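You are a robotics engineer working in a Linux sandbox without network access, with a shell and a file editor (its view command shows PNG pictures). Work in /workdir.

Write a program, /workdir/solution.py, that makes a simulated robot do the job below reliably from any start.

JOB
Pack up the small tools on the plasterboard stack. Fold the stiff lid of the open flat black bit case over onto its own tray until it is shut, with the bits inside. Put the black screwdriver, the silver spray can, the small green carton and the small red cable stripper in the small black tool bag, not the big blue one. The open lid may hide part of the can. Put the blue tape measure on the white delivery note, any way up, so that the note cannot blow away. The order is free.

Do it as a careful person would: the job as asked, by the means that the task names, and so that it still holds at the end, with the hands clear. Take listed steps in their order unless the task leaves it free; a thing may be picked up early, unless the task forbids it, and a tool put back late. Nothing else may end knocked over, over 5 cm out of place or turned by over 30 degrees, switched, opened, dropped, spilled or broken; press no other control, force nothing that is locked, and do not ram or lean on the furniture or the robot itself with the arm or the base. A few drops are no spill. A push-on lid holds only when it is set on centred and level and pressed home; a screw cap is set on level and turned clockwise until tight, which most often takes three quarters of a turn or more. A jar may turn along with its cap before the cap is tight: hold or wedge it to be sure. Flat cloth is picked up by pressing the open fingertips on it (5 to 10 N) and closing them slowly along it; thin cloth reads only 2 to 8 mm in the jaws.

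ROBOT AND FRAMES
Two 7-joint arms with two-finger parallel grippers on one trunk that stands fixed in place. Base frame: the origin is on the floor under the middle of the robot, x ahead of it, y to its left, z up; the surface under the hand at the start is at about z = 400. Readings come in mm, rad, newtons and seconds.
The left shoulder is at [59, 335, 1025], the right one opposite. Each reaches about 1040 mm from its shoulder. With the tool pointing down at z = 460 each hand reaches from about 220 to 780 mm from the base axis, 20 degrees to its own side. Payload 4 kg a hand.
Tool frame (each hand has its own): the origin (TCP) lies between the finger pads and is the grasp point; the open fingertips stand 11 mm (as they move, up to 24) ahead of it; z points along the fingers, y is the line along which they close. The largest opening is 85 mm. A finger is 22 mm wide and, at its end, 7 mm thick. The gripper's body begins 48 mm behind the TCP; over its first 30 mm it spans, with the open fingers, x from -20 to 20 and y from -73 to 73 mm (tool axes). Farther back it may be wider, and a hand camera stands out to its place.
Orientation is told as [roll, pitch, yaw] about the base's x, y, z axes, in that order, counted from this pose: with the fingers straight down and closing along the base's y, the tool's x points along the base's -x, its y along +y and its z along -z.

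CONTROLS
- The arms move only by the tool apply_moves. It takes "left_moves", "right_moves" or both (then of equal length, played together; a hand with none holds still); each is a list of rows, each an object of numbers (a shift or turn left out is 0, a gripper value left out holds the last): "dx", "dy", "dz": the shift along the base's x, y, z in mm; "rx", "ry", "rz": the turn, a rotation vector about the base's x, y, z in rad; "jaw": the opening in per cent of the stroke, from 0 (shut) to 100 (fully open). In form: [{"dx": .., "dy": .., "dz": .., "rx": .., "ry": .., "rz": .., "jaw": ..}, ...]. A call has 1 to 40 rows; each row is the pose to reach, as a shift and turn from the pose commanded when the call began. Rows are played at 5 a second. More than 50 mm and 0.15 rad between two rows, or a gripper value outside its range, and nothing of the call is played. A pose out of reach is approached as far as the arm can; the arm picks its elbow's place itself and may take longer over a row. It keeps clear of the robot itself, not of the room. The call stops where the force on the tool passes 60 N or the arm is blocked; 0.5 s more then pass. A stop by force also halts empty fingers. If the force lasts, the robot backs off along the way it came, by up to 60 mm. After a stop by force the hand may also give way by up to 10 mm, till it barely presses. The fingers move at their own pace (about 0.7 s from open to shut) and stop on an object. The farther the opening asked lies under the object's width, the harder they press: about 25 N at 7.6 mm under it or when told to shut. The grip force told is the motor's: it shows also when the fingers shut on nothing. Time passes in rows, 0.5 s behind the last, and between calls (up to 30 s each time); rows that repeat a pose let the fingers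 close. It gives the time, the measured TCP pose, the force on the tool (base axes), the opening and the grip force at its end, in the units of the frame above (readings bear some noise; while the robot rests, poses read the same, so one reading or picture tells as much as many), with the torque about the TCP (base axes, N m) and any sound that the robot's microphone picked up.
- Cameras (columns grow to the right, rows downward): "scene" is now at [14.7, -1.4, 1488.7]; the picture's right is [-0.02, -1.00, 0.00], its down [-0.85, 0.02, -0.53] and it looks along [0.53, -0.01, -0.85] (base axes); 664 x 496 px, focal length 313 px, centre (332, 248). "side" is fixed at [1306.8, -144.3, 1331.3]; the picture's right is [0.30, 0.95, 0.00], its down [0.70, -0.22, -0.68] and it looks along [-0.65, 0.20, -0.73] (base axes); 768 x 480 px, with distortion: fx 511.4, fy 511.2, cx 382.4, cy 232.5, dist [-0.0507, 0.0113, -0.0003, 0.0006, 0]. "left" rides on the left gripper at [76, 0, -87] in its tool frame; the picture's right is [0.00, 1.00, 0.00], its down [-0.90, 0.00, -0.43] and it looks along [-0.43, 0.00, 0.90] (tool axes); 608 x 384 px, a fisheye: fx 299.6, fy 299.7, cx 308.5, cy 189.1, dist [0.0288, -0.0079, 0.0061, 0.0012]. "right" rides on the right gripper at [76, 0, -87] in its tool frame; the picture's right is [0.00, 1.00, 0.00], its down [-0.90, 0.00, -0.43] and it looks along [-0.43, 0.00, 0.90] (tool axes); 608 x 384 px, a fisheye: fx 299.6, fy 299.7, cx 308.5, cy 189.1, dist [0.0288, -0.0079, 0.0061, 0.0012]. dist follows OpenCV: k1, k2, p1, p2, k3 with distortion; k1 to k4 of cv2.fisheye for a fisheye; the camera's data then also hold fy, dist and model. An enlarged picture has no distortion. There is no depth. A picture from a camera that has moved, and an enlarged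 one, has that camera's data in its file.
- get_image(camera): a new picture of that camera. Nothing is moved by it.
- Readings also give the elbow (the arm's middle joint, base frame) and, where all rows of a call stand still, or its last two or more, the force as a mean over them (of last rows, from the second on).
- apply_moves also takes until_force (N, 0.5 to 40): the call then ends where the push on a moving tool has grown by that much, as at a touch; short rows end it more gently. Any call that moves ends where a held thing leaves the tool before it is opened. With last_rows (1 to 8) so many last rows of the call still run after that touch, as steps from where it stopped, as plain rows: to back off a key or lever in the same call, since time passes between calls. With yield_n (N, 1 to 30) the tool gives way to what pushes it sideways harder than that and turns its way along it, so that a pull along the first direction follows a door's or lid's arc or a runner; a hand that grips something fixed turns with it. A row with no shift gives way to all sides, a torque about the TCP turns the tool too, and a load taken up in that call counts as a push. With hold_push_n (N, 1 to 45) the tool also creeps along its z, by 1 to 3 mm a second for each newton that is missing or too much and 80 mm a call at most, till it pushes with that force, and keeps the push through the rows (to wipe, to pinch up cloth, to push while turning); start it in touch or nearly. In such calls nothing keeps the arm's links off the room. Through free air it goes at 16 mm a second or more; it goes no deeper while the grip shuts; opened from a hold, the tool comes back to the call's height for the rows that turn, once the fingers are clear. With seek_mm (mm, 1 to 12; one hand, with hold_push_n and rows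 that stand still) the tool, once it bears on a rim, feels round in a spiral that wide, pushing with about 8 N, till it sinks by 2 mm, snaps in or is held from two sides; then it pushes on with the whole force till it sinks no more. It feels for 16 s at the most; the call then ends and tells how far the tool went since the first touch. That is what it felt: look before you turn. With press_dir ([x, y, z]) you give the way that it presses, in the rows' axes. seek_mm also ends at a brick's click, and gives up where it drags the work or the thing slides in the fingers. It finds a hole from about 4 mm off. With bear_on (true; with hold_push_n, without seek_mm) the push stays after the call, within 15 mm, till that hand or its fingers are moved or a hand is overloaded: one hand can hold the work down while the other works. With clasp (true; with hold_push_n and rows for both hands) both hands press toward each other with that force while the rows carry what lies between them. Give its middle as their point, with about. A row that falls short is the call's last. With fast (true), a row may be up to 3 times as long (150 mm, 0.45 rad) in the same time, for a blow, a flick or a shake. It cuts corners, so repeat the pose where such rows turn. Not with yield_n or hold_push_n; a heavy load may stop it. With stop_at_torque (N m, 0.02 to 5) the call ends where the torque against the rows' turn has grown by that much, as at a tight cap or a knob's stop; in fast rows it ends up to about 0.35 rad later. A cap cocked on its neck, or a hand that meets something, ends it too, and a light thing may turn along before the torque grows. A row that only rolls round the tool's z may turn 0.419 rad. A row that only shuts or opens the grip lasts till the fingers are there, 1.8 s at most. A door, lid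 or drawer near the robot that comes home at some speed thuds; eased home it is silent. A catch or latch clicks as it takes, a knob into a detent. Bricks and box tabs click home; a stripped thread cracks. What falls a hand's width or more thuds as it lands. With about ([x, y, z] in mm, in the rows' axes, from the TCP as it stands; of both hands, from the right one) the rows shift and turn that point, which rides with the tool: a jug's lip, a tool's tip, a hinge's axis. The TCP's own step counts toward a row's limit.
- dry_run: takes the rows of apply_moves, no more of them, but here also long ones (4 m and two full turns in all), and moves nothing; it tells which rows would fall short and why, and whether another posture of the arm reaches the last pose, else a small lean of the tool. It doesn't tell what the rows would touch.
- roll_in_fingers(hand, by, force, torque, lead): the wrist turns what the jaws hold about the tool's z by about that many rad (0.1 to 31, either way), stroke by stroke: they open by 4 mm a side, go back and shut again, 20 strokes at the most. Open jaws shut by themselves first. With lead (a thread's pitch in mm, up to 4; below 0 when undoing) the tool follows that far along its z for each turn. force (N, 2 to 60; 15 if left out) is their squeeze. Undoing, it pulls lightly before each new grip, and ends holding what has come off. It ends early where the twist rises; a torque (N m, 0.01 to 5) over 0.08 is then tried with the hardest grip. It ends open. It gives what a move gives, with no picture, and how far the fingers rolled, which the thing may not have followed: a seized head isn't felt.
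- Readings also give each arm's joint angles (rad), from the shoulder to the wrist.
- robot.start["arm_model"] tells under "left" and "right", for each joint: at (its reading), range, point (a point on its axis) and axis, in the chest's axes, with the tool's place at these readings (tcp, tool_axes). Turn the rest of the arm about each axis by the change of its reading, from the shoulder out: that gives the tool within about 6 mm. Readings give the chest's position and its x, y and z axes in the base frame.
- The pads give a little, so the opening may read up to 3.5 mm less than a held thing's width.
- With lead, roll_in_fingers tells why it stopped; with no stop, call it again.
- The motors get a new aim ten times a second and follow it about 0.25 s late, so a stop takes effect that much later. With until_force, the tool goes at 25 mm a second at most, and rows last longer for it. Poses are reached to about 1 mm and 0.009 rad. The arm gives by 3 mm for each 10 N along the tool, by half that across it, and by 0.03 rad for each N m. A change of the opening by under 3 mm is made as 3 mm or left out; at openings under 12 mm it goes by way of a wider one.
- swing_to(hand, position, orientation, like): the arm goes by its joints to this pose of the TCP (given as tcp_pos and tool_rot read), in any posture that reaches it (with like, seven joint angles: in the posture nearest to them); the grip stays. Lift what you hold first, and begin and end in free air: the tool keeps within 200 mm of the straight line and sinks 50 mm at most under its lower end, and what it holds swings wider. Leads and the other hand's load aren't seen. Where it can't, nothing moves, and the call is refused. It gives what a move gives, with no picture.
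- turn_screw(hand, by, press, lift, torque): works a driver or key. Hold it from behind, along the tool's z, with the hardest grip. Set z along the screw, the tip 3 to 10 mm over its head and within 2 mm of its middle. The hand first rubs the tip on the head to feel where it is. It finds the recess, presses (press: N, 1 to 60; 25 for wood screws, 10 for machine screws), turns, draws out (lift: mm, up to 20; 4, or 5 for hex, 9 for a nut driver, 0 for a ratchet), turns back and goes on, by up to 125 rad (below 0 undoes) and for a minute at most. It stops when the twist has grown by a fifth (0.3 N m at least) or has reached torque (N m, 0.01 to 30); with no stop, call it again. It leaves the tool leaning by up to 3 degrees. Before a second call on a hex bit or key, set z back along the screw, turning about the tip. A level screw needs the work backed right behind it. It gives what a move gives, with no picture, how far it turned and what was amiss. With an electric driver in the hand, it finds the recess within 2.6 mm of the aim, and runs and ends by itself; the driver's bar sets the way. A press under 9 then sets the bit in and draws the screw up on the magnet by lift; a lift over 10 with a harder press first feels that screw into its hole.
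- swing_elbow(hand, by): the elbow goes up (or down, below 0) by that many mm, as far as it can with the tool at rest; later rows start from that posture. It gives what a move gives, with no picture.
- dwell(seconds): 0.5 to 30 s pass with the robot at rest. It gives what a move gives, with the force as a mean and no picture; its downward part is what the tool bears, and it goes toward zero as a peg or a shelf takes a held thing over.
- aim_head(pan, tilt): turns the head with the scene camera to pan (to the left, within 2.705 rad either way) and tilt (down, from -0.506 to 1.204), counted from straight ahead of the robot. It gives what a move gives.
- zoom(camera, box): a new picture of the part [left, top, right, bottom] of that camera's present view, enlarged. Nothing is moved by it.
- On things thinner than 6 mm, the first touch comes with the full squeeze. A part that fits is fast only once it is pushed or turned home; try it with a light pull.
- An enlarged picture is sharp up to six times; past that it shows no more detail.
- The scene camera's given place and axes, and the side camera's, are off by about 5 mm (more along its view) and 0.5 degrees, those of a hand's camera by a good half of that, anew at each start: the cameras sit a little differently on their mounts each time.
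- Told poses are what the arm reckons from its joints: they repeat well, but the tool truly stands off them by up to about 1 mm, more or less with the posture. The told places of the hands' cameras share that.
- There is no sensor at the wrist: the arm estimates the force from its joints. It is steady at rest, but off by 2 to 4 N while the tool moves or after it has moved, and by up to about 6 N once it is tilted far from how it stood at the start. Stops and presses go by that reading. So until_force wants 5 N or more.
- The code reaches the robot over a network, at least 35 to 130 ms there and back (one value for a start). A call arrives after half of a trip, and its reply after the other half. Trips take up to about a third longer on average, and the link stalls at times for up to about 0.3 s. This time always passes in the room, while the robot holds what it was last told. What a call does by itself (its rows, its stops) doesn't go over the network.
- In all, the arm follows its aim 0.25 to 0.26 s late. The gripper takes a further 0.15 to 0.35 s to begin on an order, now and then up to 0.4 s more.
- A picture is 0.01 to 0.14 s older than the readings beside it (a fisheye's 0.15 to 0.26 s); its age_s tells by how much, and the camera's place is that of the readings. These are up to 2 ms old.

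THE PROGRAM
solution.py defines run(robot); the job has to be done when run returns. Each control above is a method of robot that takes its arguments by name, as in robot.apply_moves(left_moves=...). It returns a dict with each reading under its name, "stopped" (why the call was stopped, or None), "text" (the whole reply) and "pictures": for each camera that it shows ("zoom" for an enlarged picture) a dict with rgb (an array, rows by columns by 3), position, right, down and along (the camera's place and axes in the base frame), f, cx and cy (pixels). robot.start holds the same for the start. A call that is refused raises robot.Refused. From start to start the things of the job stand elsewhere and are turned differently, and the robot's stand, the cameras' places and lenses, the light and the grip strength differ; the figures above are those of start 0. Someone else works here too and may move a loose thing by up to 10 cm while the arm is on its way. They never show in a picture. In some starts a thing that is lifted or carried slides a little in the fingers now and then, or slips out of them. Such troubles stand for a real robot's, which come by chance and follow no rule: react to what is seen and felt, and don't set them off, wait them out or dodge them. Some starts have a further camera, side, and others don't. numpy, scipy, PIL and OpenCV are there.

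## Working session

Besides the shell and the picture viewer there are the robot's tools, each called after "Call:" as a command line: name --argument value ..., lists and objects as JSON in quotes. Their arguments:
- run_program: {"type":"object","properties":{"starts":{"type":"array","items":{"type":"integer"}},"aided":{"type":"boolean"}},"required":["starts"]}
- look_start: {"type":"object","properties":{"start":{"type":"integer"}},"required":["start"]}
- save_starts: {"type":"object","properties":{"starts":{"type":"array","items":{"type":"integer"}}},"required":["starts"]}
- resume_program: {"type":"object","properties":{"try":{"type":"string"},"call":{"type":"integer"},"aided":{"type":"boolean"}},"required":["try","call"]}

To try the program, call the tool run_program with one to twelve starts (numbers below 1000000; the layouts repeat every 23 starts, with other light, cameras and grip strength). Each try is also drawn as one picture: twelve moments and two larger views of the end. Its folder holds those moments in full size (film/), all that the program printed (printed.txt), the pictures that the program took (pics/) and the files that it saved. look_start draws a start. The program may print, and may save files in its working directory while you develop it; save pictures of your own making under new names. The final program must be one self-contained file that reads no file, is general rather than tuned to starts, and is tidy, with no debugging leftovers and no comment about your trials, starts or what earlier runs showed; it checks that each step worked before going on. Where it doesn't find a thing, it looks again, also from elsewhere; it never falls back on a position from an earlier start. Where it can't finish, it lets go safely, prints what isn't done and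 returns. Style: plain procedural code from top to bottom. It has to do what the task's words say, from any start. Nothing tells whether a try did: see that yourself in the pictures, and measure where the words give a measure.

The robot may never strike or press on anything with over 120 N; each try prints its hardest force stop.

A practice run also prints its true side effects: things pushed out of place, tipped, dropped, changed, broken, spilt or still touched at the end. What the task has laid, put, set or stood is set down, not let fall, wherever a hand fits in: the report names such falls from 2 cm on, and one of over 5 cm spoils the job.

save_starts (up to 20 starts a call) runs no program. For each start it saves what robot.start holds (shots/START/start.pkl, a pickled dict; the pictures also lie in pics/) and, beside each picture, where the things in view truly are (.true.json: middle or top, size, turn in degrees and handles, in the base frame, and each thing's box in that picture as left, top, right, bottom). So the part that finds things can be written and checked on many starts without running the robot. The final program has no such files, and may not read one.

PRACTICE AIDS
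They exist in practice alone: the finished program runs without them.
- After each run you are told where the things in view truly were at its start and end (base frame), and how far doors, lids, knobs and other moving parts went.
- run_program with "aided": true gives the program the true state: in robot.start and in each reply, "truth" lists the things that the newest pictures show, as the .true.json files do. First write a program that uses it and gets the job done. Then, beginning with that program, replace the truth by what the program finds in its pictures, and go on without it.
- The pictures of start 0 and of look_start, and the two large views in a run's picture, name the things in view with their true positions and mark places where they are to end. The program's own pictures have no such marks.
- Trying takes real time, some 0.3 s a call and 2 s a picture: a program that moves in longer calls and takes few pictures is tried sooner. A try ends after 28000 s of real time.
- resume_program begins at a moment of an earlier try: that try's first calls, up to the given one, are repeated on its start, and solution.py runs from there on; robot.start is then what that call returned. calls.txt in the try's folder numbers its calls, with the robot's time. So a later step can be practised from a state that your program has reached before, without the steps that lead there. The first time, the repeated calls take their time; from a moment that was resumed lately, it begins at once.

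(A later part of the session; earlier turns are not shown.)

```bash
cd /workdir; python3 -c "
import json,pickle,glob
for s in range(23):
    d=pickle.load(open(f'shots/{s}/start.pkl','rb'))
    T={}
    for f in glob.glob(f'shots/{s}/pics/*.true.json'):
        for t in json.load(open(f))['things']: T[t['name']]=t
    print('==',s,list(d['pictures']),d['left_tcp_pos'],d['right_tcp_pos'],d['head pan, tilt'],d['chest position'],d['pictures']['scene']['f'])
    for n,t in T.items():
        print('   ',n,{k:v for k,v in t.items() if k not in('name','box','own_corners','corners','shut_open','moves')})
"
```

```text
== 0 ['scene', 'right', 'left', 'side'] [586.1, 223.2, 903.9] [564.7, -272.2, 894.9] [-0.021, 1.012] [0.3, -0.1, 1024.8] 312.7
    bit case lid {'centre': [644.0, -178.0, 468.0], 'handles': [[647.0, -183.0, 526.0]], 'axis': [0.84, 0.54, 0.0], 'pivot': [634.0, -163.0, 411.0], 'now': 100.0}
    flat screwdriver {'centre': [530.0, 106.0, 415.0], 'size': [214.0, 34.0, 31.0], 'yaw': -45.0, 'tilt': 0, 'foot_top_z': [400.0, 431.0], 'handles': [[488.0, 149.0, 415.0]]}
    small tool bag {'top': [784.0, 357.0, 421.0], 'size': [265.0, 160.0], 'yaw': -39.0}
    silicone spray can {'centre': [808.0, -195.0, 426.0], 'size': [52.0, 52.0, 135.0], 'yaw': -81.0, 'tilt': 90, 'foot_top_z': [400.0, 452.0]}
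    cable stripper {'centre': [682.0, 41.0, 413.0], 'size': [60.0, 30.0, 26.0], 'yaw': 45.0, 'tilt': 0, 'foot_top_z': [400.0, 426.0]}
    panel pins box {'centre': [319.0, -131.0, 420.0], 'size': [70.0, 50.0, 40.0], 'yaw': -98.0, 'tilt': 0, 'foot_top_z': [400.0, 440.0]}
    tape measure {'centre': [558.0, -310.0, 433.0], 'size': [72.0, 32.0, 67.0], 'yaw': 58.0, 'tilt': 1, 'foot_top_z': [400.0, 467.0]}
    delivery note {'centre': [438.0, -42.0, 400.0], 'top_z': 401.0, 'lies_open': 1.0}
== 1 ['scene', 'right', 'left', 'side'] [554.6, 193.4, 831.1] [577.5, -290.3, 875.2] [0.176, 1.052] [-0.1, -0.0, 1024.8] 325.9
    bit case lid {'centre': [679.0, -143.0, 468.0], 'handles': [[682.0, -148.0, 526.0]], 'axis': [0.84, 0.54, 0.0], 'pivot': [669.0, -127.0, 411.0], 'now': 100.0}
    flat screwdriver {'centre': [508.0, 130.0, 415.0], 'size': [214.0, 34.0, 31.0], 'yaw': 142.0, 'tilt': 0, 'foot_top_z': [400.0, 431.0], 'handles': [[555.0, 93.0, 415.0]]}
    small tool bag {'top': [819.0, 392.0, 421.0], 'size': [265.0, 160.0], 'yaw': -39.0}
    silicone spray can {'centre': [843.0, -159.0, 426.0], 'size': [52.0, 52.0, 135.0], 'yaw': -81.0, 'tilt': 90, 'foot_top_z': [400.0, 452.0]}
    cable stripper {'centre': [716.0, 204.0, 413.0], 'size': [60.0, 30.0, 26.0], 'yaw': -25.0, 'tilt': 0, 'foot_top_z': [400.0, 426.0]}
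    panel pins box {'centre': [311.0, -45.0, 420.0], 'size': [70.0, 50.0, 40.0], 'yaw': -78.0, 'tilt': 0, 'foot_top_z': [400.0, 440.0]}
    tape measure {'centre': [700.0, -214.0, 433.0], 'size': [72.0, 32.0, 67.0], 'yaw': -35.0, 'tilt': 1, 'foot_top_z': [400.0, 467.0]}
    delivery note {'centre': [474.0, -7.0, 400.0], 'top_z': 401.0, 'lies_open': 1.0}
    frame sealant cartridge {'centre': [716.0, -521.0, 570.0], 'size': [47.0, 47.0, 300.0], 'yaw': -5.0, 'tilt': 0, 'foot_top_z': [420.0, 720.0]}
== 2 ['scene', 'right', 'left', 'side'] [482.4, 511.8, 832.5] [370.9, 62.0, 874.7] [0.792, 1.196] [0.2, -0.2, 1024.7] 329.5
    bit case lid {'centre': [581.0, 229.0, 468.0], 'handles': [[587.0, 228.0, 526.0]], 'axis': [0.21, 0.98, 0.0], 'pivot': [563.0, 233.0, 411.0], 'now': 100.0}
    flat screwdriver {'centre': [300.0, 350.0, 415.0], 'size': [214.0, 34.0, 31.0], 'yaw': 0.0, 'tilt': 0, 'foot_top_z': [400.0, 431.0], 'handles': [[240.0, 350.0, 415.0]]}
    small tool bag {'top': [302.0, 707.0, 421.0], 'size': [265.0, 160.0], 'yaw': 6.0}
    silicone spray can {'centre': [709.0, 334.0, 426.0], 'size': [52.0, 52.0, 135.0], 'yaw': -36.0, 'tilt': 90, 'foot_top_z': [400.0, 452.0]}
    cable stripper {'centre': [504.0, 537.0, 413.0], 'size': [60.0, 30.0, 26.0], 'yaw': -100.0, 'tilt': 0, 'foot_top_z': [400.0, 426.0]}
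    panel pins box {'centre': [352.0, -57.0, 420.0], 'size': [70.0, 50.0, 40.0], 'yaw': -163.0, 'tilt': 0, 'foot_top_z': [400.0, 440.0]}
    tape measure {'centre': [536.0, 68.0, 433.0], 'size': [72.0, 32.0, 67.0], 'yaw': -78.0, 'tilt': 1, 'foot_top_z': [400.0, 467.0]}
    delivery note {'centre': [340.0, 180.0, 400.0], 'top_z': 401.0, 'lies_open': 1.0}
    earth wire spool {'centre': [683.0, 451.0, 436.0], 'size': [170.0, 170.0, 73.0], 'yaw': 0.0, 'tilt': 0, 'foot_top_z': [400.0, 473.0]}
== 3 ['scene', 'right', 'left', 'side'] [588.5, 216.9, 913.4] [477.2, -258.6, 839.2] [-0.239, 1.126] [-0.1, -0.1, 1024.8] 293.2
    bit case lid {'centre': [714.0, -178.0, 468.0], 'handles': [[718.0, -183.0, 526.0]], 'axis': [0.84, 0.54, 0.0], 'pivot': [704.0, -163.0, 411.0], 'now': 100.0}
    flat screwdriver {'centre': [601.0, 106.0, 415.0], 'size': [214.0, 34.0, 31.0], 'yaw': -45.0, 'tilt': 0, 'foot_top_z': [400.0, 431.0], 'handles': [[558.0, 149.0, 415.0]]}
    small tool bag {'top': [854.0, 357.0, 421.0], 'size': [265.0, 160.0], 'yaw': -39.0}
    silicone spray can {'centre': [879.0, -194.0, 426.0], 'size': [52.0, 52.0, 135.0], 'yaw': -81.0, 'tilt': 90, 'foot_top_z': [400.0, 452.0]}
    cable stripper {'centre': [768.0, 139.0, 413.0], 'size': [60.0, 30.0, 26.0], 'yaw': 13.0, 'tilt': 0, 'foot_top_z': [400.0, 426.0]}
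    panel pins box {'centre': [349.0, -208.0, 420.0], 'size': [70.0, 50.0, 40.0], 'yaw': 166.0, 'tilt': 0, 'foot_top_z': [400.0, 440.0]}
    tape measure {'centre': [651.0, -337.0, 433.0], 'size': [72.0, 32.0, 67.0], 'yaw': -82.0, 'tilt': 1, 'foot_top_z': [400.0, 467.0]}
    delivery note {'centre': [509.0, -42.0, 400.0], 'top_z': 401.0, 'lies_open': 1.0}
== 4 ['scene', 'right', 'left', 'side'] [609.4, 146.5, 893.3] [541.1, -345.0, 913.2] [0.192, 1.178] [-0.1, 0.0, 1024.8] 289.0
    bit case lid {'centre': [644.0, -178.0, 468.0], 'handles': [[647.0, -183.0, 526.0]], 'axis': [0.84, 0.54, 0.0], 'pivot': [634.0, -163.0, 411.0], 'now': 100.0}
    flat screwdriver {'centre': [530.0, 106.0, 415.0], 'size': [214.0, 34.0, 31.0], 'yaw': -45.0, 'tilt': 0, 'foot_top_z': [400.0, 431.0], 'handles': [[488.0, 149.0, 415.0]]}
    small tool bag {'top': [784.0, 357.0, 421.0], 'size': [265.0, 160.0], 'yaw': -39.0}
    silicone spray can {'centre': [808.0, -195.0, 426.0], 'size': [52.0, 52.0, 135.0], 'yaw': -81.0, 'tilt': 90, 'foot_top_z': [400.0, 452.0]}
    cable stripper {'centre': [724.0, 64.0, 413.0], 'size': [60.0, 30.0, 26.0], 'yaw': -73.0, 'tilt': 0, 'foot_top_z': [400.0, 426.0]}
    panel pins box {'centre': [373.0, -206.0, 420.0], 'size': [70.0, 50.0, 40.0], 'yaw': 120.0, 'tilt': 0, 'foot_top_z': [400.0, 440.0]}
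    tape measure {'centre': [493.0, -256.0, 433.0], 'size': [72.0, 32.0, 67.0], 'yaw': -127.0, 'tilt': 1, 'foot_top_z': [400.0, 467.0]}
    delivery note {'centre': [438.0, -42.0, 400.0], 'top_z': 401.0, 'lies_open': 1.0}
== 5 ['scene', 'right', 'left', 'side'] [608.3, 152.7, 892.9] [549.5, -401.6, 875.1] [0.225, 1.047] [0.1, 0.0, 1024.8] 317.9
    bit case lid {'centre': [608.0, -214.0, 468.0], 'handles': [[611.0, -219.0, 526.0]], 'axis': [0.84, 0.54, 0.0], 'pivot': [598.0, -198.0, 411.0], 'now': 100.0}
    flat screwdriver {'centre': [397.0, 89.0, 415.0], 'size': [214.0, 34.0, 31.0], 'yaw': -140.0, 'tilt': 0, 'foot_top_z': [400.0, 431.0], 'handles': [[443.0, 128.0, 415.0]]}
    small tool bag {'top': [748.0, 322.0, 421.0], 'size': [265.0, 160.0], 'yaw': -39.0}
    silicone spray can {'centre': [773.0, -230.0, 426.0], 'size': [52.0, 52.0, 135.0], 'yaw': -81.0, 'tilt': 90, 'foot_top_z': [400.0, 452.0]}
    cable stripper {'centre': [517.0, 121.0, 413.0], 'size': [60.0, 30.0, 26.0], 'yaw': -119.0, 'tilt': 0, 'foot_top_z': [400.0, 426.0]}
    panel pins box {'centre': [332.0, -340.0, 420.0], 'size': [70.0, 50.0, 40.0], 'yaw': -56.0, 'tilt': 0, 'foot_top_z': [400.0, 440.0]}
    tape measure {'centre': [587.0, -310.0, 433.0], 'size': [72.0, 32.0, 67.0], 'yaw': -11.0, 'tilt': 1, 'foot_top_z': [400.0, 467.0]}
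    delivery note {'centre': [403.0, -78.0, 400.0], 'top_z': 401.0, 'lies_open': 1.0}
    frame sealant cartridge {'centre': [646.0, -592.0, 570.0], 'size': [47.0, 47.0, 300.0], 'yaw': -5.0, 'tilt': 0, 'foot_top_z': [420.0, 720.0]}
== 6 ['scene', 'right', 'left', 'side'] [421.5, 517.8, 831.6] [458.0, 41.8, 822.8] [0.773, 1.199] [0.1, 0.0, 1024.8] 256.7
    bit case lid {'centre': [631.0, 329.0, 468.0], 'handles': [[637.0, 328.0, 526.0]], 'axis': [0.21, 0.98, 0.0], 'pivot': [613.0, 333.0, 411.0], 'now': 100.0}
    flat screwdriver {'centre': [271.0, 304.0, 415.0], 'size': [214.0, 34.0, 31.0], 'yaw': 104.0, 'tilt': 0, 'foot_top_z': [400.0, 431.0], 'handles': [[285.0, 245.0, 415.0]]}
    small tool bag {'top': [352.0, 807.0, 421.0], 'size': [265.0, 160.0], 'yaw': 6.0}
    silicone spray can {'centre': [759.0, 434.0, 426.0], 'size': [52.0, 52.0, 135.0], 'yaw': -36.0, 'tilt': 90, 'foot_top_z': [400.0, 452.0]}
    cable stripper {'centre': [606.0, 685.0, 413.0], 'size': [60.0, 30.0, 26.0], 'yaw': 31.0, 'tilt': 0, 'foot_top_z': [400.0, 426.0]}
    panel pins box {'centre': [486.0, 81.0, 420.0], 'size': [70.0, 50.0, 40.0], 'yaw': 70.0, 'tilt': 0, 'foot_top_z': [400.0, 440.0]}
    tape measure {'centre': [732.0, 49.0, 433.0], 'size': [72.0, 32.0, 67.0], 'yaw': -44.0, 'tilt': 1, 'foot_top_z': [400.0, 467.0]}
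    delivery note {'centre': [390.0, 280.0, 400.0], 'top_z': 401.0, 'lies_open': 1.0}
    sheath scrap {'centre': [458.0, 500.0, 403.0], 'size': [35.0, 12.0, 6.0], 'yaw': 20.0, 'tilt': 0, 'foot_top_z': [400.0, 406.0]}
    tape scrap {'centre': [515.0, 443.0, 407.0], 'size': [67.0, 36.0, 14.0], 'yaw': 0.0, 'tilt': 0, 'foot_top_z': [400.0, 414.0]}
== 7 ['scene', 'right', 'left', 'side'] [585.2, 225.5, 910.3] [536.8, -305.3, 810.1] [-0.075, 1.091] [0.0, 0.1, 1024.8] 262.9
    bit case lid {'centre': [679.0, -213.0, 468.0], 'handles': [[682.0, -218.0, 526.0]], 'axis': [0.84, 0.54, 0.0], 'pivot': [669.0, -198.0, 411.0], 'now': 100.0}
    flat screwdriver {'centre': [506.0, 57.0, 415.0], 'size': [214.0, 34.0, 31.0], 'yaw': -47.0, 'tilt': 0, 'foot_top_z': [400.0, 431.0], 'handles': [[464.0, 101.0, 415.0]]}
    small tool bag {'top': [819.0, 322.0, 421.0], 'size': [265.0, 160.0], 'yaw': -39.0}
    silicone spray can {'centre': [843.0, -230.0, 426.0], 'size': [52.0, 52.0, 135.0], 'yaw': -81.0, 'tilt': 90, 'foot_top_z': [400.0, 452.0]}
    cable stripper {'centre': [701.0, 87.0, 413.0], 'size': [60.0, 30.0, 26.0], 'yaw': 160.0, 'tilt': 0, 'foot_top_z': [400.0, 426.0]}
    panel pins box {'centre': [338.0, -263.0, 420.0], 'size': [70.0, 50.0, 40.0], 'yaw': 43.0, 'tilt': 0, 'foot_top_z': [400.0, 440.0]}
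    tape measure {'centre': [433.0, -269.0, 433.0], 'size': [72.0, 32.0, 67.0], 'yaw': 28.0, 'tilt': 1, 'foot_top_z': [400.0, 467.0]}
    delivery note {'centre': [474.0, -78.0, 400.0], 'top_z': 401.0, 'lies_open': 1.0}
    driver bit {'centre': [640.0, -151.0, 407.0], 'size': [43.0, 6.0, 7.0], 'yaw': -52.0, 'tilt': 30, 'foot_top_z': [402.0, 412.0]}
    frame sealant cartridge {'centre': [717.0, -592.0, 570.0], 'size': [47.0, 47.0, 300.0], 'yaw': -5.0, 'tilt': 0, 'foot_top_z': [420.0, 720.0]}
    bit case {'centre': [638.0, -150.0, 405.0], 'size': [140.0, 110.0, 11.0], 'yaw': -147.0, 'tilt': 0, 'foot_top_z': [400.0, 411.0]}
== 8 ['scene', 'right', 'left', 'side'] [567.7, 267.1, 913.7] [591.4, -209.2, 891.4] [0.304, 1.019] [0.2, -0.2, 1024.8] 331.4
    bit case lid {'centre': [714.0, -178.0, 468.0], 'handles': [[718.0, -183.0, 526.0]], 'axis': [0.84, 0.54, 0.0], 'pivot': [704.0, -163.0, 411.0], 'now': 100.0}
    flat screwdriver {'centre': [558.0, 128.0, 415.0], 'size': [214.0, 34.0, 31.0], 'yaw': 127.0, 'tilt': 0, 'foot_top_z': [400.0, 431.0], 'handles': [[595.0, 80.0, 415.0]]}
    small tool bag {'top': [854.0, 357.0, 421.0], 'size': [265.0, 160.0], 'yaw': -39.0}
    silicone spray can {'centre': [879.0, -195.0, 426.0], 'size': [52.0, 52.0, 135.0], 'yaw': -81.0, 'tilt': 90, 'foot_top_z': [400.0, 452.0]}
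    cable stripper {'centre': [635.0, 163.0, 413.0], 'size': [60.0, 30.0, 26.0], 'yaw': 136.0, 'tilt': 0, 'foot_top_z': [400.0, 426.0]}
    panel pins box {'centre': [343.0, -185.0, 420.0], 'size': [70.0, 50.0, 40.0], 'yaw': -132.0, 'tilt': 0, 'foot_top_z': [400.0, 440.0]}
    tape measure {'centre': [411.0, -111.0, 433.0], 'size': [72.0, 32.0, 67.0], 'yaw': 115.0, 'tilt': 1, 'foot_top_z': [400.0, 467.0]}
    delivery note {'centre': [509.0, -42.0, 400.0], 'top_z': 401.0, 'lies_open': 1.0}
== 9 ['scene', 'right', 'left', 'side'] [557.8, 158.3, 913.1] [461.9, -286.0, 866.3] [-0.131, 0.969] [-0.2, 0.1, 1025.0] 272.3
    bit case lid {'centre': [714.0, -178.0, 468.0], 'handles': [[718.0, -183.0, 526.0]], 'axis': [0.84, 0.54, 0.0], 'pivot': [704.0, -163.0, 411.0], 'now': 100.0}
    flat screwdriver {'centre': [601.0, 106.0, 415.0], 'size': [214.0, 34.0, 31.0], 'yaw': -45.0, 'tilt': 0, 'foot_top_z': [400.0, 431.0], 'handles': [[558.0, 149.0, 415.0]]}
    small tool bag {'top': [854.0, 357.0, 421.0], 'size': [265.0, 160.0], 'yaw': -39.0}
    silicone spray can {'centre': [879.0, -194.0, 426.0], 'size': [52.0, 52.0, 135.0], 'yaw': -81.0, 'tilt': 90, 'foot_top_z': [400.0, 452.0]}
    cable stripper {'centre': [773.0, 87.0, 413.0], 'size': [60.0, 30.0, 26.0], 'yaw': 142.0, 'tilt': 0, 'foot_top_z': [400.0, 426.0]}
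    panel pins box {'centre': [594.0, -239.0, 420.0], 'size': [70.0, 50.0, 40.0], 'yaw': 124.0, 'tilt': 0, 'foot_top_z': [400.0, 440.0]}
    tape measure {'centre': [604.0, -420.0, 433.0], 'size': [72.0, 32.0, 67.0], 'yaw': 157.0, 'tilt': 1, 'foot_top_z': [400.0, 467.0]}
    delivery note {'centre': [509.0, -42.0, 400.0], 'top_z': 401.0, 'lies_open': 1.0}
== 10 ['scene', 'right', 'left', 'side'] [582.9, 189.5, 891.6] [610.1, -337.5, 900.4] [0.024, 1.045] [0.1, -0.0, 1024.9] 279.8
    bit case lid {'centre': [644.0, -178.0, 468.0], 'handles': [[647.0, -183.0, 526.0]], 'axis': [0.84, 0.54, 0.0], 'pivot': [634.0, -163.0, 411.0], 'now': 100.0}
    flat screwdriver {'centre': [496.0, 135.0, 415.0], 'size': [214.0, 34.0, 31.0], 'yaw': -65.0, 'tilt': 0, 'foot_top_z': [400.0, 431.0], 'handles': [[470.0, 190.0, 415.0]]}
    small tool bag {'top': [784.0, 357.0, 421.0], 'size': [265.0, 160.0], 'yaw': -39.0}
    silicone spray can {'centre': [808.0, -195.0, 426.0], 'size': [52.0, 52.0, 135.0], 'yaw': -81.0, 'tilt': 90, 'foot_top_z': [400.0, 452.0]}
    cable stripper {'centre': [650.0, 161.0, 413.0], 'size': [60.0, 30.0, 26.0], 'yaw': -138.0, 'tilt': 0, 'foot_top_z': [400.0, 426.0]}
    panel pins box {'centre': [349.0, -271.0, 420.0], 'size': [70.0, 50.0, 40.0], 'yaw': 21.0, 'tilt': 0, 'foot_top_z': [400.0, 440.0]}
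    tape measure {'centre': [479.0, -388.0, 433.0], 'size': [72.0, 32.0, 67.0], 'yaw': -80.0, 'tilt': 1, 'foot_top_z': [400.0, 467.0]}
    delivery note {'centre': [438.0, -42.0, 400.0], 'top_z': 401.0, 'lies_open': 1.0}
    frame sealant cartridge {'centre': [681.0, -557.0, 570.0], 'size': [47.0, 47.0, 300.0], 'yaw': -5.0, 'tilt': 0, 'foot_top_z': [420.0, 720.0]}
== 11 ['scene', 'right', 'left', 'side'] [613.1, 132.5, 895.5] [618.8, -273.6, 833.5] [-0.202, 0.922] [0.1, -0.1, 1024.7] 284.5
    bit case lid {'centre': [679.0, -214.0, 468.0], 'handles': [[682.0, -219.0, 526.0]], 'axis': [0.84, 0.54, 0.0], 'pivot': [669.0, -198.0, 411.0], 'now': 100.0}
    flat screwdriver {'centre': [566.0, 71.0, 415.0], 'size': [214.0, 34.0, 31.0], 'yaw': -45.0, 'tilt': 0, 'foot_top_z': [400.0, 431.0], 'handles': [[523.0, 113.0, 415.0]]}
    small tool bag {'top': [819.0, 322.0, 421.0], 'size': [265.0, 160.0], 'yaw': -39.0}
    silicone spray can {'centre': [843.0, -230.0, 426.0], 'size': [52.0, 52.0, 135.0], 'yaw': -81.0, 'tilt': 90, 'foot_top_z': [400.0, 452.0]}
    cable stripper {'centre': [719.0, 90.0, 413.0], 'size': [60.0, 30.0, 26.0], 'yaw': 27.0, 'tilt': 0, 'foot_top_z': [400.0, 426.0]}
< truncated lines 115-119 >
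...: 0, 'foot_top_z': [400.0, 411.0]}
== 12 ['scene', 'right', 'left', 'side'] [575.2, 110.1, 913.3] [461.7, -285.9, 889.4] [-0.192, 0.918] [-0.1, 0.0, 1024.7] 274.8
    bit case lid {'centre': [644.0, -249.0, 468.0], 'handles': [[647.0, -254.0, 526.0]], 'axis': [0.84, 0.54, 0.0], 'pivot': [634.0, -233.0, 411.0], 'now': 100.0}
    flat screwdriver {'centre': [532.0, 94.0, 415.0], 'size': [214.0, 34.0, 31.0], 'yaw': 150.0, 'tilt': 0, 'foot_top_z': [400.0, 431.0], 'handles': [[584.0, 63.0, 415.0]]}
    small tool bag {'top': [784.0, 287.0, 421.0], 'size': [265.0, 160.0], 'yaw': -39.0}
    silicone spray can {'centre': [808.0, -265.0, 426.0], 'size': [52.0, 52.0, 135.0], 'yaw': -81.0, 'tilt': 90, 'foot_top_z': [400.0, 452.0]}
    cable stripper {'centre': [507.0, -6.0, 413.0], 'size': [60.0, 30.0, 26.0], 'yaw': -20.0, 'tilt': 0, 'foot_top_z': [400.0, 426.0]}
    panel pins box {'centre': [403.0, -256.0, 420.0], 'size': [70.0, 50.0, 40.0], 'yaw': -86.0, 'tilt': 0, 'foot_top_z': [400.0, 440.0]}
    tape measure {'centre': [496.0, -306.0, 433.0], 'size': [72.0, 32.0, 67.0], 'yaw': 31.0, 'tilt': 1, 'foot_top_z': [400.0, 467.0]}
    delivery note {'centre': [438.0, -113.0, 400.0], 'top_z': 401.0, 'lies_open': 1.0}
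== 13 ['scene', 'right', 'left', 'side'] [611.2, 140.5, 830.7] [554.9, -385.9, 913.6] [0.08, 1.007] [0.1, 0.1, 1024.7] 342.6
    bit case lid {'centre': [679.0, -213.0, 468.0], 'handles': [[682.0, -218.0, 526.0]], 'axis': [0.84, 0.54, 0.0], 'pivot': [669.0, -198.0, 411.0], 'now': 100.0}
    flat screwdriver {'centre': [508.0, 94.0, 415.0], 'size': [214.0, 34.0, 31.0], 'yaw': -144.0, 'tilt': 0, 'foot_top_z': [400.0, 431.0], 'handles': [[556.0, 129.0, 415.0]]}
    small tool bag {'top': [819.0, 322.0, 421.0], 'size': [265.0, 160.0], 'yaw': -39.0}
    silicone spray can {'centre': [843.0, -230.0, 426.0], 'size': [52.0, 52.0, 135.0], 'yaw': -81.0, 'tilt': 90, 'foot_top_z': [400.0, 452.0]}
    cable stripper {'centre': [740.0, 121.0, 413.0], 'size': [60.0, 30.0, 26.0], 'yaw': -46.0, 'tilt': 0, 'foot_top_z': [400.0, 426.0]}
    panel pins box {'centre': [438.0, -316.0, 420.0], 'size': [70.0, 50.0, 40.0], 'yaw': 54.0, 'tilt': 0, 'foot_top_z': [400.0, 440.0]}
    tape measure {'centre': [700.0, -370.0, 433.0], 'size': [72.0, 32.0, 67.0], 'yaw': -136.0, 'tilt': 1, 'foot_top_z': [400.0, 467.0]}
    delivery note {'centre': [474.0, -78.0, 400.0], 'top_z': 401.0, 'lies_open': 1.0}
    coiled wire offcut {'centre': [660.0, 223.0, 402.0], 'top_z': 402.0}
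    sheath scrap {'centre': [677.0, 30.0, 403.0], 'size': [35.0, 12.0, 6.0], 'yaw': -25.0, 'tilt': 0, 'foot_top_z': [400.0, 406.0]}
    blue wire offcut {'centre': [648.0, 290.0, 409.0], 'top_z': 416.0}
== 14 ['scene', 'right', 'left', 'side'] [522.1, 150.5, 826.1] [479.7, -256.0, 827.8] [0.26, 1.028] [-0.1, 0.3, 1024.8] 295.7
    bit case lid {'centre': [644.0, -178.0, 468.0], 'handles': [[647.0, -183.0, 526.0]], 'axis': [0.84, 0.54, 0.0], 'pivot': [634.0, -163.0, 411.0], 'now': 100.0}
    flat screwdriver {'centre': [526.0, 146.0, 415.0], 'size': [214.0, 34.0, 31.0], 'yaw': -22.0, 'tilt': 0, 'foot_top_z': [400.0, 431.0], 'handles': [[470.0, 168.0, 415.0]]}
    silicone spray can {'centre': [808.0, -195.0, 426.0], 'size': [52.0, 52.0, 135.0], 'yaw': -81.0, 'tilt': 90, 'foot_top_z': [400.0, 452.0]}
    cable stripper {'centre': [707.0, 84.0, 413.0], 'size': [60.0, 30.0, 26.0], 'yaw': -162.0, 'tilt': 0, 'foot_top_z': [400.0, 426.0]}
    panel pins box {'centre': [407.0, -319.0, 420.0], 'size': [70.0, 50.0, 40.0], 'yaw': -142.0, 'tilt': 0, 'foot_top_z': [400.0, 440.0]}
    tape measure {'centre': [641.0, -248.0, 433.0], 'size': [72.0, 32.0, 67.0], 'yaw': 172.0, 'tilt': 1, 'foot_top_z': [400.0, 467.0]}
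    delivery note {'centre': [438.0, -42.0, 400.0], 'top_z': 401.0, 'lies_open': 1.0}
    driver bit {'centre': [564.0, -136.0, 407.0], 'size': [43.0, 6.0, 7.0], 'yaw': -57.0, 'tilt': 30, 'foot_top_z': [402.0, 412.0]}
    sheath scrap {'centre': [641.0, 65.0, 403.0], 'size': [35.0, 12.0, 6.0], 'yaw': -25.0, 'tilt': 0, 'foot_top_z': [400.0, 406.0]}
    coiled wire offcut {'centre': [625.0, 258.0, 402.0], 'top_z': 402.0}
== 15 ['scene', 'right', 'left', 'side'] [336.6, 485.4, 844.7] [457.2, 51.2, 858.9] [0.75, 1.054] [0.2, -0.1, 1025.0] 303.3
    bit case lid {'centre': [581.0, 279.0, 468.0], 'handles': [[587.0, 278.0, 526.0]], 'axis': [0.21, 0.98, 0.0], 'pivot': [563.0, 283.0, 411.0], 'now': 100.0}
    flat screwdriver {'centre': [296.0, 373.0, 415.0], 'size': [214.0, 34.0, 31.0], 'yaw': 5.0, 'tilt': 0, 'foot_top_z': [400.0, 431.0], 'handles': [[236.0, 368.0, 415.0]]}
    small tool bag {'top': [302.0, 757.0, 421.0], 'size': [265.0, 160.0], 'yaw': 6.0}
    silicone spray can {'centre': [709.0, 384.0, 426.0], 'size': [52.0, 52.0, 135.0], 'yaw': -36.0, 'tilt': 90, 'foot_top_z': [400.0, 452.0]}
    cable stripper {'centre': [570.0, 691.0, 413.0], 'size': [60.0, 30.0, 26.0], 'yaw': -35.0, 'tilt': 0, 'foot_top_z': [400.0, 426.0]}
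    panel pins box {'centre': [297.0, 114.0, 420.0], 'size': [70.0, 50.0, 40.0], 'yaw': 172.0, 'tilt': 0, 'foot_top_z': [400.0, 440.0]}
    tape measure {'centre': [416.0, 107.0, 433.0], 'size': [72.0, 32.0, 67.0], 'yaw': 2.0, 'tilt': 1, 'foot_top_z': [400.0, 467.0]}
    delivery note {'centre': [340.0, 230.0, 400.0], 'top_z': 401.0, 'lies_open': 1.0}
    sheath scrap {'centre': [408.0, 450.0, 403.0], 'size': [35.0, 12.0, 6.0], 'yaw': 20.0, 'tilt': 0, 'foot_top_z': [400.0, 406.0]}
== 16 ['scene', 'right', 'left', 'side'] [510.2, 186.2, 805.8] [481.7, -251.6, 868.9] [0.201, 0.972] [0.1, -0.1, 1024.9] 259.4
    bit case lid {'centre': [679.0, -213.0, 468.0], 'handles': [[682.0, -218.0, 526.0]], 'axis': [0.84, 0.54, 0.0], 'pivot': [669.0, -198.0, 411.0], 'now': 100.0}
    flat screwdriver {'centre': [549.0, 80.0, 415.0], 'size': [214.0, 34.0, 31.0], 'yaw': 137.0, 'tilt': 0, 'foot_top_z': [400.0, 431.0], 'handles': [[594.0, 39.0, 415.0]]}
    small tool bag {'top': [819.0, 322.0, 421.0], 'size': [265.0, 160.0], 'yaw': -39.0}
    silicone spray can {'centre': [843.0, -230.0, 426.0], 'size': [52.0, 52.0, 135.0], 'yaw': -81.0, 'tilt': 90, 'foot_top_z': [400.0, 452.0]}
    cable stripper {'centre': [707.0, 81.0, 413.0], 'size': [60.0, 30.0, 26.0], 'yaw': 159.0, 'tilt': 0, 'foot_top_z': [400.0, 426.0]}
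    panel pins box {'centre': [303.0, -107.0, 420.0], 'size': [70.0, 50.0, 40.0], 'yaw': 149.0, 'tilt': 0, 'foot_top_z': [400.0, 440.0]}
    tape measure {'centre': [527.0, -434.0, 433.0], 'size': [72.0, 32.0, 67.0], 'yaw': -107.0, 'tilt': 1, 'foot_top_z': [400.0, 467.0]}
    delivery note {'centre': [474.0, -78.0, 400.0], 'top_z': 401.0, 'lies_open': 1.0}
    blue wire offcut {'centre': [648.0, 290.0, 409.0], 'top_z': 416.0}
    coiled wire offcut {'centre': [660.0, 223.0, 402.0], 'top_z': 402.0}
== 17 ['scene', 'right', 'left', 'side'] [646.4, 165.2, 812.7] [577.2, -292.6, 913.6] [0.122, 1.025] [0.0, 0.1, 1024.9] 293.6
    bit case lid {'centre': [714.0, -178.0, 468.0], 'handles': [[718.0, -183.0, 526.0]], 'axis': [0.84, 0.54, 0.0], 'pivot': [704.0, -163.0, 411.0], 'now': 100.0}
    flat screwdriver {'centre': [601.0, 106.0, 415.0], 'size': [214.0, 34.0, 31.0], 'yaw': -45.0, 'tilt': 0, 'foot_top_z': [400.0, 431.0], 'handles': [[558.0, 149.0, 415.0]]}
    silicone spray can {'centre': [879.0, -195.0, 426.0], 'size': [52.0, 52.0, 135.0], 'yaw': -81.0, 'tilt': 90, 'foot_top_z': [400.0, 452.0]}
    cable stripper {'centre': [827.0, 86.0, 413.0], 'size': [60.0, 30.0, 26.0], 'yaw': -24.0, 'tilt': 0, 'foot_top_z': [400.0, 426.0]}
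    panel pins box {'centre': [406.0, -113.0, 420.0], 'size': [70.0, 50.0, 40.0], 'yaw': -8.0, 'tilt': 0, 'foot_top_z': [400.0, 440.0]}
    tape measure {'centre': [528.0, -309.0, 433.0], 'size': [72.0, 32.0, 67.0], 'yaw': 13.0, 'tilt': 1, 'foot_top_z': [400.0, 467.0]}
    delivery note {'centre': [509.0, -42.0, 400.0], 'top_z': 401.0, 'lies_open': 1.0}
    coiled wire offcut {'centre': [696.0, 258.0, 402.0], 'top_z': 402.0}
    sheath scrap {'centre': [712.0, 65.0, 403.0], 'size': [35.0, 12.0, 6.0], 'yaw': -25.0, 'tilt': 0, 'foot_top_z': [400.0, 406.0]}
    blue wire offcut {'centre': [684.0, 325.0, 409.0], 'top_z': 416.0}
    water pump pliers {'centre': [824.0, 317.0, 429.0], 'size': [243.0, 58.0, 17.0], 'yaw': -39.0, 'tilt': 0, 'foot_top_z': [420.0, 438.0], 'handles': [[780.0, 353.0, 429.0]]}
    small tool bag {'centre': [855.0, 357.0, 497.0], 'size': [305.0, 290.0, 191.0], 'yaw': -39.0, 'tilt': 0, 'foot_top_z': [400.0, 593.0]}
== 18 ['scene', 'right', 'left', 'side'] [391.1, 569.0, 843.4] [372.8, 52.7, 893.3] [0.806, 1.063] [0.0, 0.0, 1024.9] 252.8
    bit case lid {'centre': [631.0, 279.0, 468.0], 'handles': [[637.0, 278.0, 526.0]], 'axis': [0.21, 0.98, 0.0], 'pivot': [613.0, 283.0, 411.0], 'now': 100.0}
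    flat screwdriver {'centre': [306.0, 436.0, 415.0], 'size': [214.0, 34.0, 31.0], 'yaw': -165.0, 'tilt': 0, 'foot_top_z': [400.0, 431.0], 'handles': [[364.0, 452.0, 415.0]]}
    small tool bag {'centre': [352.0, 757.0, 497.0], 'size': [305.0, 290.0, 191.0], 'yaw': 6.0, 'tilt': 0, 'foot_top_z': [400.0, 593.0]}
    silicone spray can {'centre': [759.0, 384.0, 426.0], 'size': [52.0, 52.0, 135.0], 'yaw': -36.0, 'tilt': 90, 'foot_top_z': [400.0, 452.0]}
    cable stripper {'centre': [602.0, 649.0, 413.0], 'size': [60.0, 30.0, 26.0], 'yaw': 103.0, 'tilt': 0, 'foot_top_z': [400.0, 426.0]}
    panel pins box {'centre': [444.0, 30.0, 420.0], 'size': [70.0, 50.0, 40.0], 'yaw': -10.0, 'tilt': 0, 'foot_top_z': [400.0, 440.0]}
    tape measure {'centre': [546.0, 78.0, 433.0], 'size': [72.0, 32.0, 67.0], 'yaw': -164.0, 'tilt': 1, 'foot_top_z': [400.0, 467.0]}
    delivery note {'centre': [390.0, 230.0, 400.0], 'top_z': 401.0, 'lies_open': 1.0}
    water pump pliers {'centre': [358.0, 707.0, 429.0], 'size': [243.0, 58.0, 17.0], 'yaw': 6.0, 'tilt': 0, 'foot_top_z': [420.0, 438.0], 'handles': [[302.0, 701.0, 429.0]]}
    coiled wire offcut {'centre': [309.0, 574.0, 402.0], 'top_z': 402.0}
== 19 ['scene', 'right', 'left', 'side'] [597.7, 189.1, 842.8] [576.5, -246.8, 880.5] [-0.042, 1.012] [-0.1, 0.1, 1024.7] 307.3
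    bit case lid {'centre': [679.0, -143.0, 468.0], 'handles': [[682.0, -148.0, 526.0]], 'axis': [0.84, 0.54, 0.0], 'pivot': [669.0, -127.0, 411.0], 'now': 100.0}
    flat screwdriver {'centre': [566.0, 142.0, 415.0], 'size': [214.0, 34.0, 31.0], 'yaw': -45.0, 'tilt': 0, 'foot_top_z': [400.0, 431.0], 'handles': [[523.0, 184.0, 415.0]]}
    silicone spray can {'centre': [843.0, -159.0, 426.0], 'size': [52.0, 52.0, 135.0], 'yaw': -81.0, 'tilt': 90, 'foot_top_z': [400.0, 452.0]}
    cable stripper {'centre': [781.0, 122.0, 413.0], 'size': [60.0, 30.0, 26.0], 'yaw': -25.0, 'tilt': 0, 'foot_top_z': [400.0, 426.0]}
    panel pins box {'centre': [426.0, -138.0, 420.0], 'size': [70.0, 50.0, 40.0], 'yaw': 42.0, 'tilt': 0, 'foot_top_z': [400.0, 440.0]}
    tape measure {'centre': [677.0, -255.0, 433.0], 'size': [72.0, 32.0, 67.0], 'yaw': 0.0, 'tilt': 1, 'foot_top_z': [400.0, 467.0]}
    delivery note {'centre': [474.0, -7.0, 400.0], 'top_z': 401.0, 'lies_open': 1.0}
== 20 ['scene', 'right', 'left', 'side'] [521.7, 152.2, 815.1] [588.5, -307.4, 908.6] [0.023, 1.056] [-0.0, 0.1, 1024.8] 324.5
    bit case lid {'centre': [679.0, -143.0, 468.0], 'handles': [[682.0, -148.0, 526.0]], 'axis': [0.84, 0.54, 0.0], 'pivot': [669.0, -127.0, 411.0], 'now': 100.0}
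    flat screwdriver {'centre': [564.0, 169.0, 415.0], 'size': [214.0, 34.0, 31.0], 'yaw': -55.0, 'tilt': 0, 'foot_top_z': [400.0, 431.0], 'handles': [[530.0, 218.0, 415.0]]}
    small tool bag {'top': [819.0, 393.0, 421.0], 'size': [265.0, 160.0], 'yaw': -39.0}
    silicone spray can {'centre': [843.0, -159.0, 426.0], 'size': [52.0, 52.0, 135.0], 'yaw': -81.0, 'tilt': 90, 'foot_top_z': [400.0, 452.0]}
    cable stripper {'centre': [696.0, 180.0, 413.0], 'size': [60.0, 30.0, 26.0], 'yaw': -91.0, 'tilt': 0, 'foot_top_z': [400.0, 426.0]}
    panel pins box {'centre': [483.0, -344.0, 420.0], 'size': [70.0, 50.0, 40.0], 'yaw': 65.0, 'tilt': 0, 'foot_top_z': [400.0, 440.0]}
    tape measure {'centre': [576.0, -368.0, 433.0], 'size': [72.0, 32.0, 67.0], 'yaw': -142.0, 'tilt': 1, 'foot_top_z': [400.0, 467.0]}
    delivery note {'centre': [474.0, -7.0, 400.0], 'top_z': 401.0, 'lies_open': 1.0}
    sheath scrap {'centre': [677.0, 101.0, 403.0], 'size': [35.0, 12.0, 6.0], 'yaw': -25.0, 'tilt': 0, 'foot_top_z': [400.0, 406.0]}
== 21 ['scene', 'right', 'left', 'side'] [559.7, 284.2, 913.9] [597.4, -190.4, 850.5] [-0.047, 1.023] [-0.1, -0.1, 1024.9] 250.0
    bit case lid {'centre': [679.0, -72.0, 468.0], 'handles': [[682.0, -77.0, 526.0]], 'axis': [0.84, 0.54, 0.0], 'pivot': [669.0, -57.0, 411.0], 'now': 100.0}
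    flat screwdriver {'centre': [542.0, 213.0, 415.0], 'size': [214.0, 34.0, 31.0], 'yaw': 142.0, 'tilt': 0, 'foot_top_z': [400.0, 431.0], 'handles': [[590.0, 175.0, 415.0]]}
    small tool bag {'top': [819.0, 463.0, 421.0], 'size': [265.0, 160.0], 'yaw': -39.0}
    silicone spray can {'centre': [843.0, -89.0, 426.0], 'size': [52.0, 52.0, 135.0], 'yaw': -81.0, 'tilt': 90, 'foot_top_z': [400.0, 452.0]}
    cable stripper {'centre': [772.0, 202.0, 413.0], 'size': [60.0, 30.0, 26.0], 'yaw': -56.0, 'tilt': 0, 'foot_top_z': [400.0, 426.0]}
    panel pins box {'centre': [556.0, -133.0, 420.0], 'size': [70.0, 50.0, 40.0], 'yaw': 101.0, 'tilt': 0, 'foot_top_z': [400.0, 440.0]}
    tape measure {'centre': [394.0, -115.0, 433.0], 'size': [72.0, 32.0, 67.0], 'yaw': 102.0, 'tilt': 1, 'foot_top_z': [400.0, 467.0]}
    delivery note {'centre': [474.0, 64.0, 400.0], 'top_z': 401.0, 'lies_open': 1.0}
    frame sealant cartridge {'centre': [716.0, -451.0, 570.0], 'size': [47.0, 47.0, 300.0], 'yaw': -5.0, 'tilt': 0, 'foot_top_z': [420.0, 720.0]}
== 22 ['scene', 'right', 'left', 'side'] [568.5, 147.2, 913.6] [467.6, -277.1, 886.5] [-0.026, 1.159] [0.1, -0.2, 1024.8] 331.1
    bit case lid {'centre': [644.0, -178.0, 468.0], 'handles': [[647.0, -183.0, 526.0]], 'axis': [0.84, 0.54, 0.0], 'pivot': [634.0, -163.0, 411.0], 'now': 100.0}
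    flat screwdriver {'centre': [486.0, 101.0, 415.0], 'size': [214.0, 34.0, 31.0], 'yaw': 120.0, 'tilt': 0, 'foot_top_z': [400.0, 431.0], 'handles': [[516.0, 49.0, 415.0]]}
    small tool bag {'top': [784.0, 357.0, 421.0], 'size': [265.0, 160.0], 'yaw': -39.0}
    silicone spray can {'centre': [808.0, -195.0, 426.0], 'size': [52.0, 52.0, 135.0], 'yaw': -81.0, 'tilt': 90, 'foot_top_z': [400.0, 452.0]}
    cable stripper {'centre': [725.0, 79.0, 413.0], 'size': [60.0, 30.0, 26.0], 'yaw': 23.0, 'tilt': 0, 'foot_top_z': [400.0, 426.0]}
    panel pins box {'centre': [295.0, -248.0, 420.0], 'size': [70.0, 50.0, 40.0], 'yaw': 122.0, 'tilt': 0, 'foot_top_z': [400.0, 440.0]}
    tape measure {'centre': [541.0, -361.0, 433.0], 'size': [72.0, 32.0, 67.0], 'yaw': 146.0, 'tilt': 1, 'foot_top_z': [400.0, 467.0]}
    delivery note {'centre': [438.0, -42.0, 400.0], 'top_z': 401.0, 'lies_open': 1.0}
```

```bash
cd /workdir; mkdir -p dev view; python3 -c "
import pickle,numpy as np,cv2
for g in range(4):
    ims=[]
    for s in range(g*6,min(23,g*6+6)):
        d=pickle.load(open(f'shots/{s}/start.pkl','rb'))
        im=d['pictures']['scene']['rgb'].copy()
        cv2.putText(im,str(s),(10,30),0,1,(255,255,0),2)
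        ims.append(im)
    while len(ims)<6: ims.append(ims[0]*0)
    m=np.vstack([np.hstack(ims[:3]),np.hstack(ims[3:])])
    cv2.imwrite(f'view/scenes{g}.png',m[...,::-1])
"
```

```text
(no output)
```

View /workdir/view/scenes0.png

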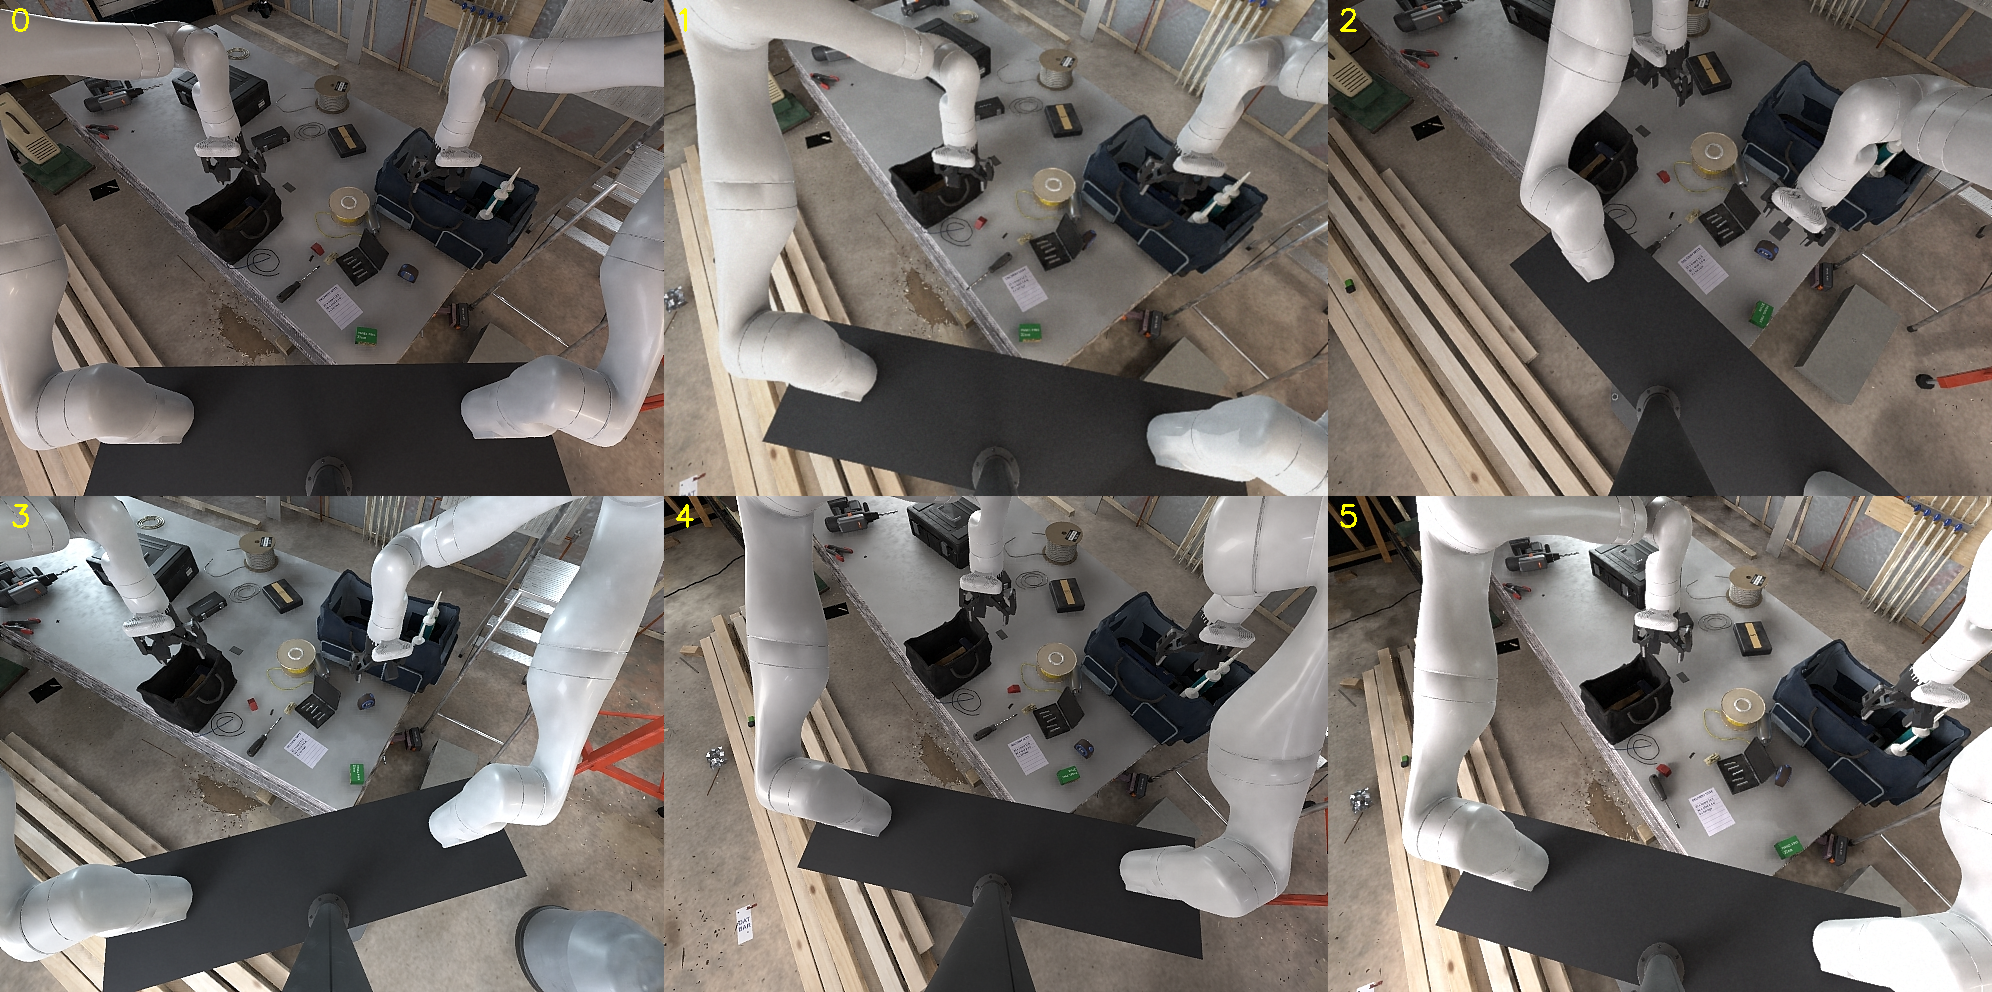

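```bash
cd /workdir; python3 -c "
import pickle,numpy as np,cv2
ims=[]
for s in [6,15,18,12]:
    d=pickle.load(open(f'shots/{s}/start.pkl','rb'))
    im=d['pictures']['side']['rgb'].copy()
    cv2.putText(im,str(s),(10,30),0,1,(255,255,0),2)
    ims.append(im)
m=np.vstack([np.hstack(ims[:2]),np.hstack(ims[2:])])
cv2.imwrite(f'view/a.png',m[...,::-1])
"
```

```text
(no output)
```

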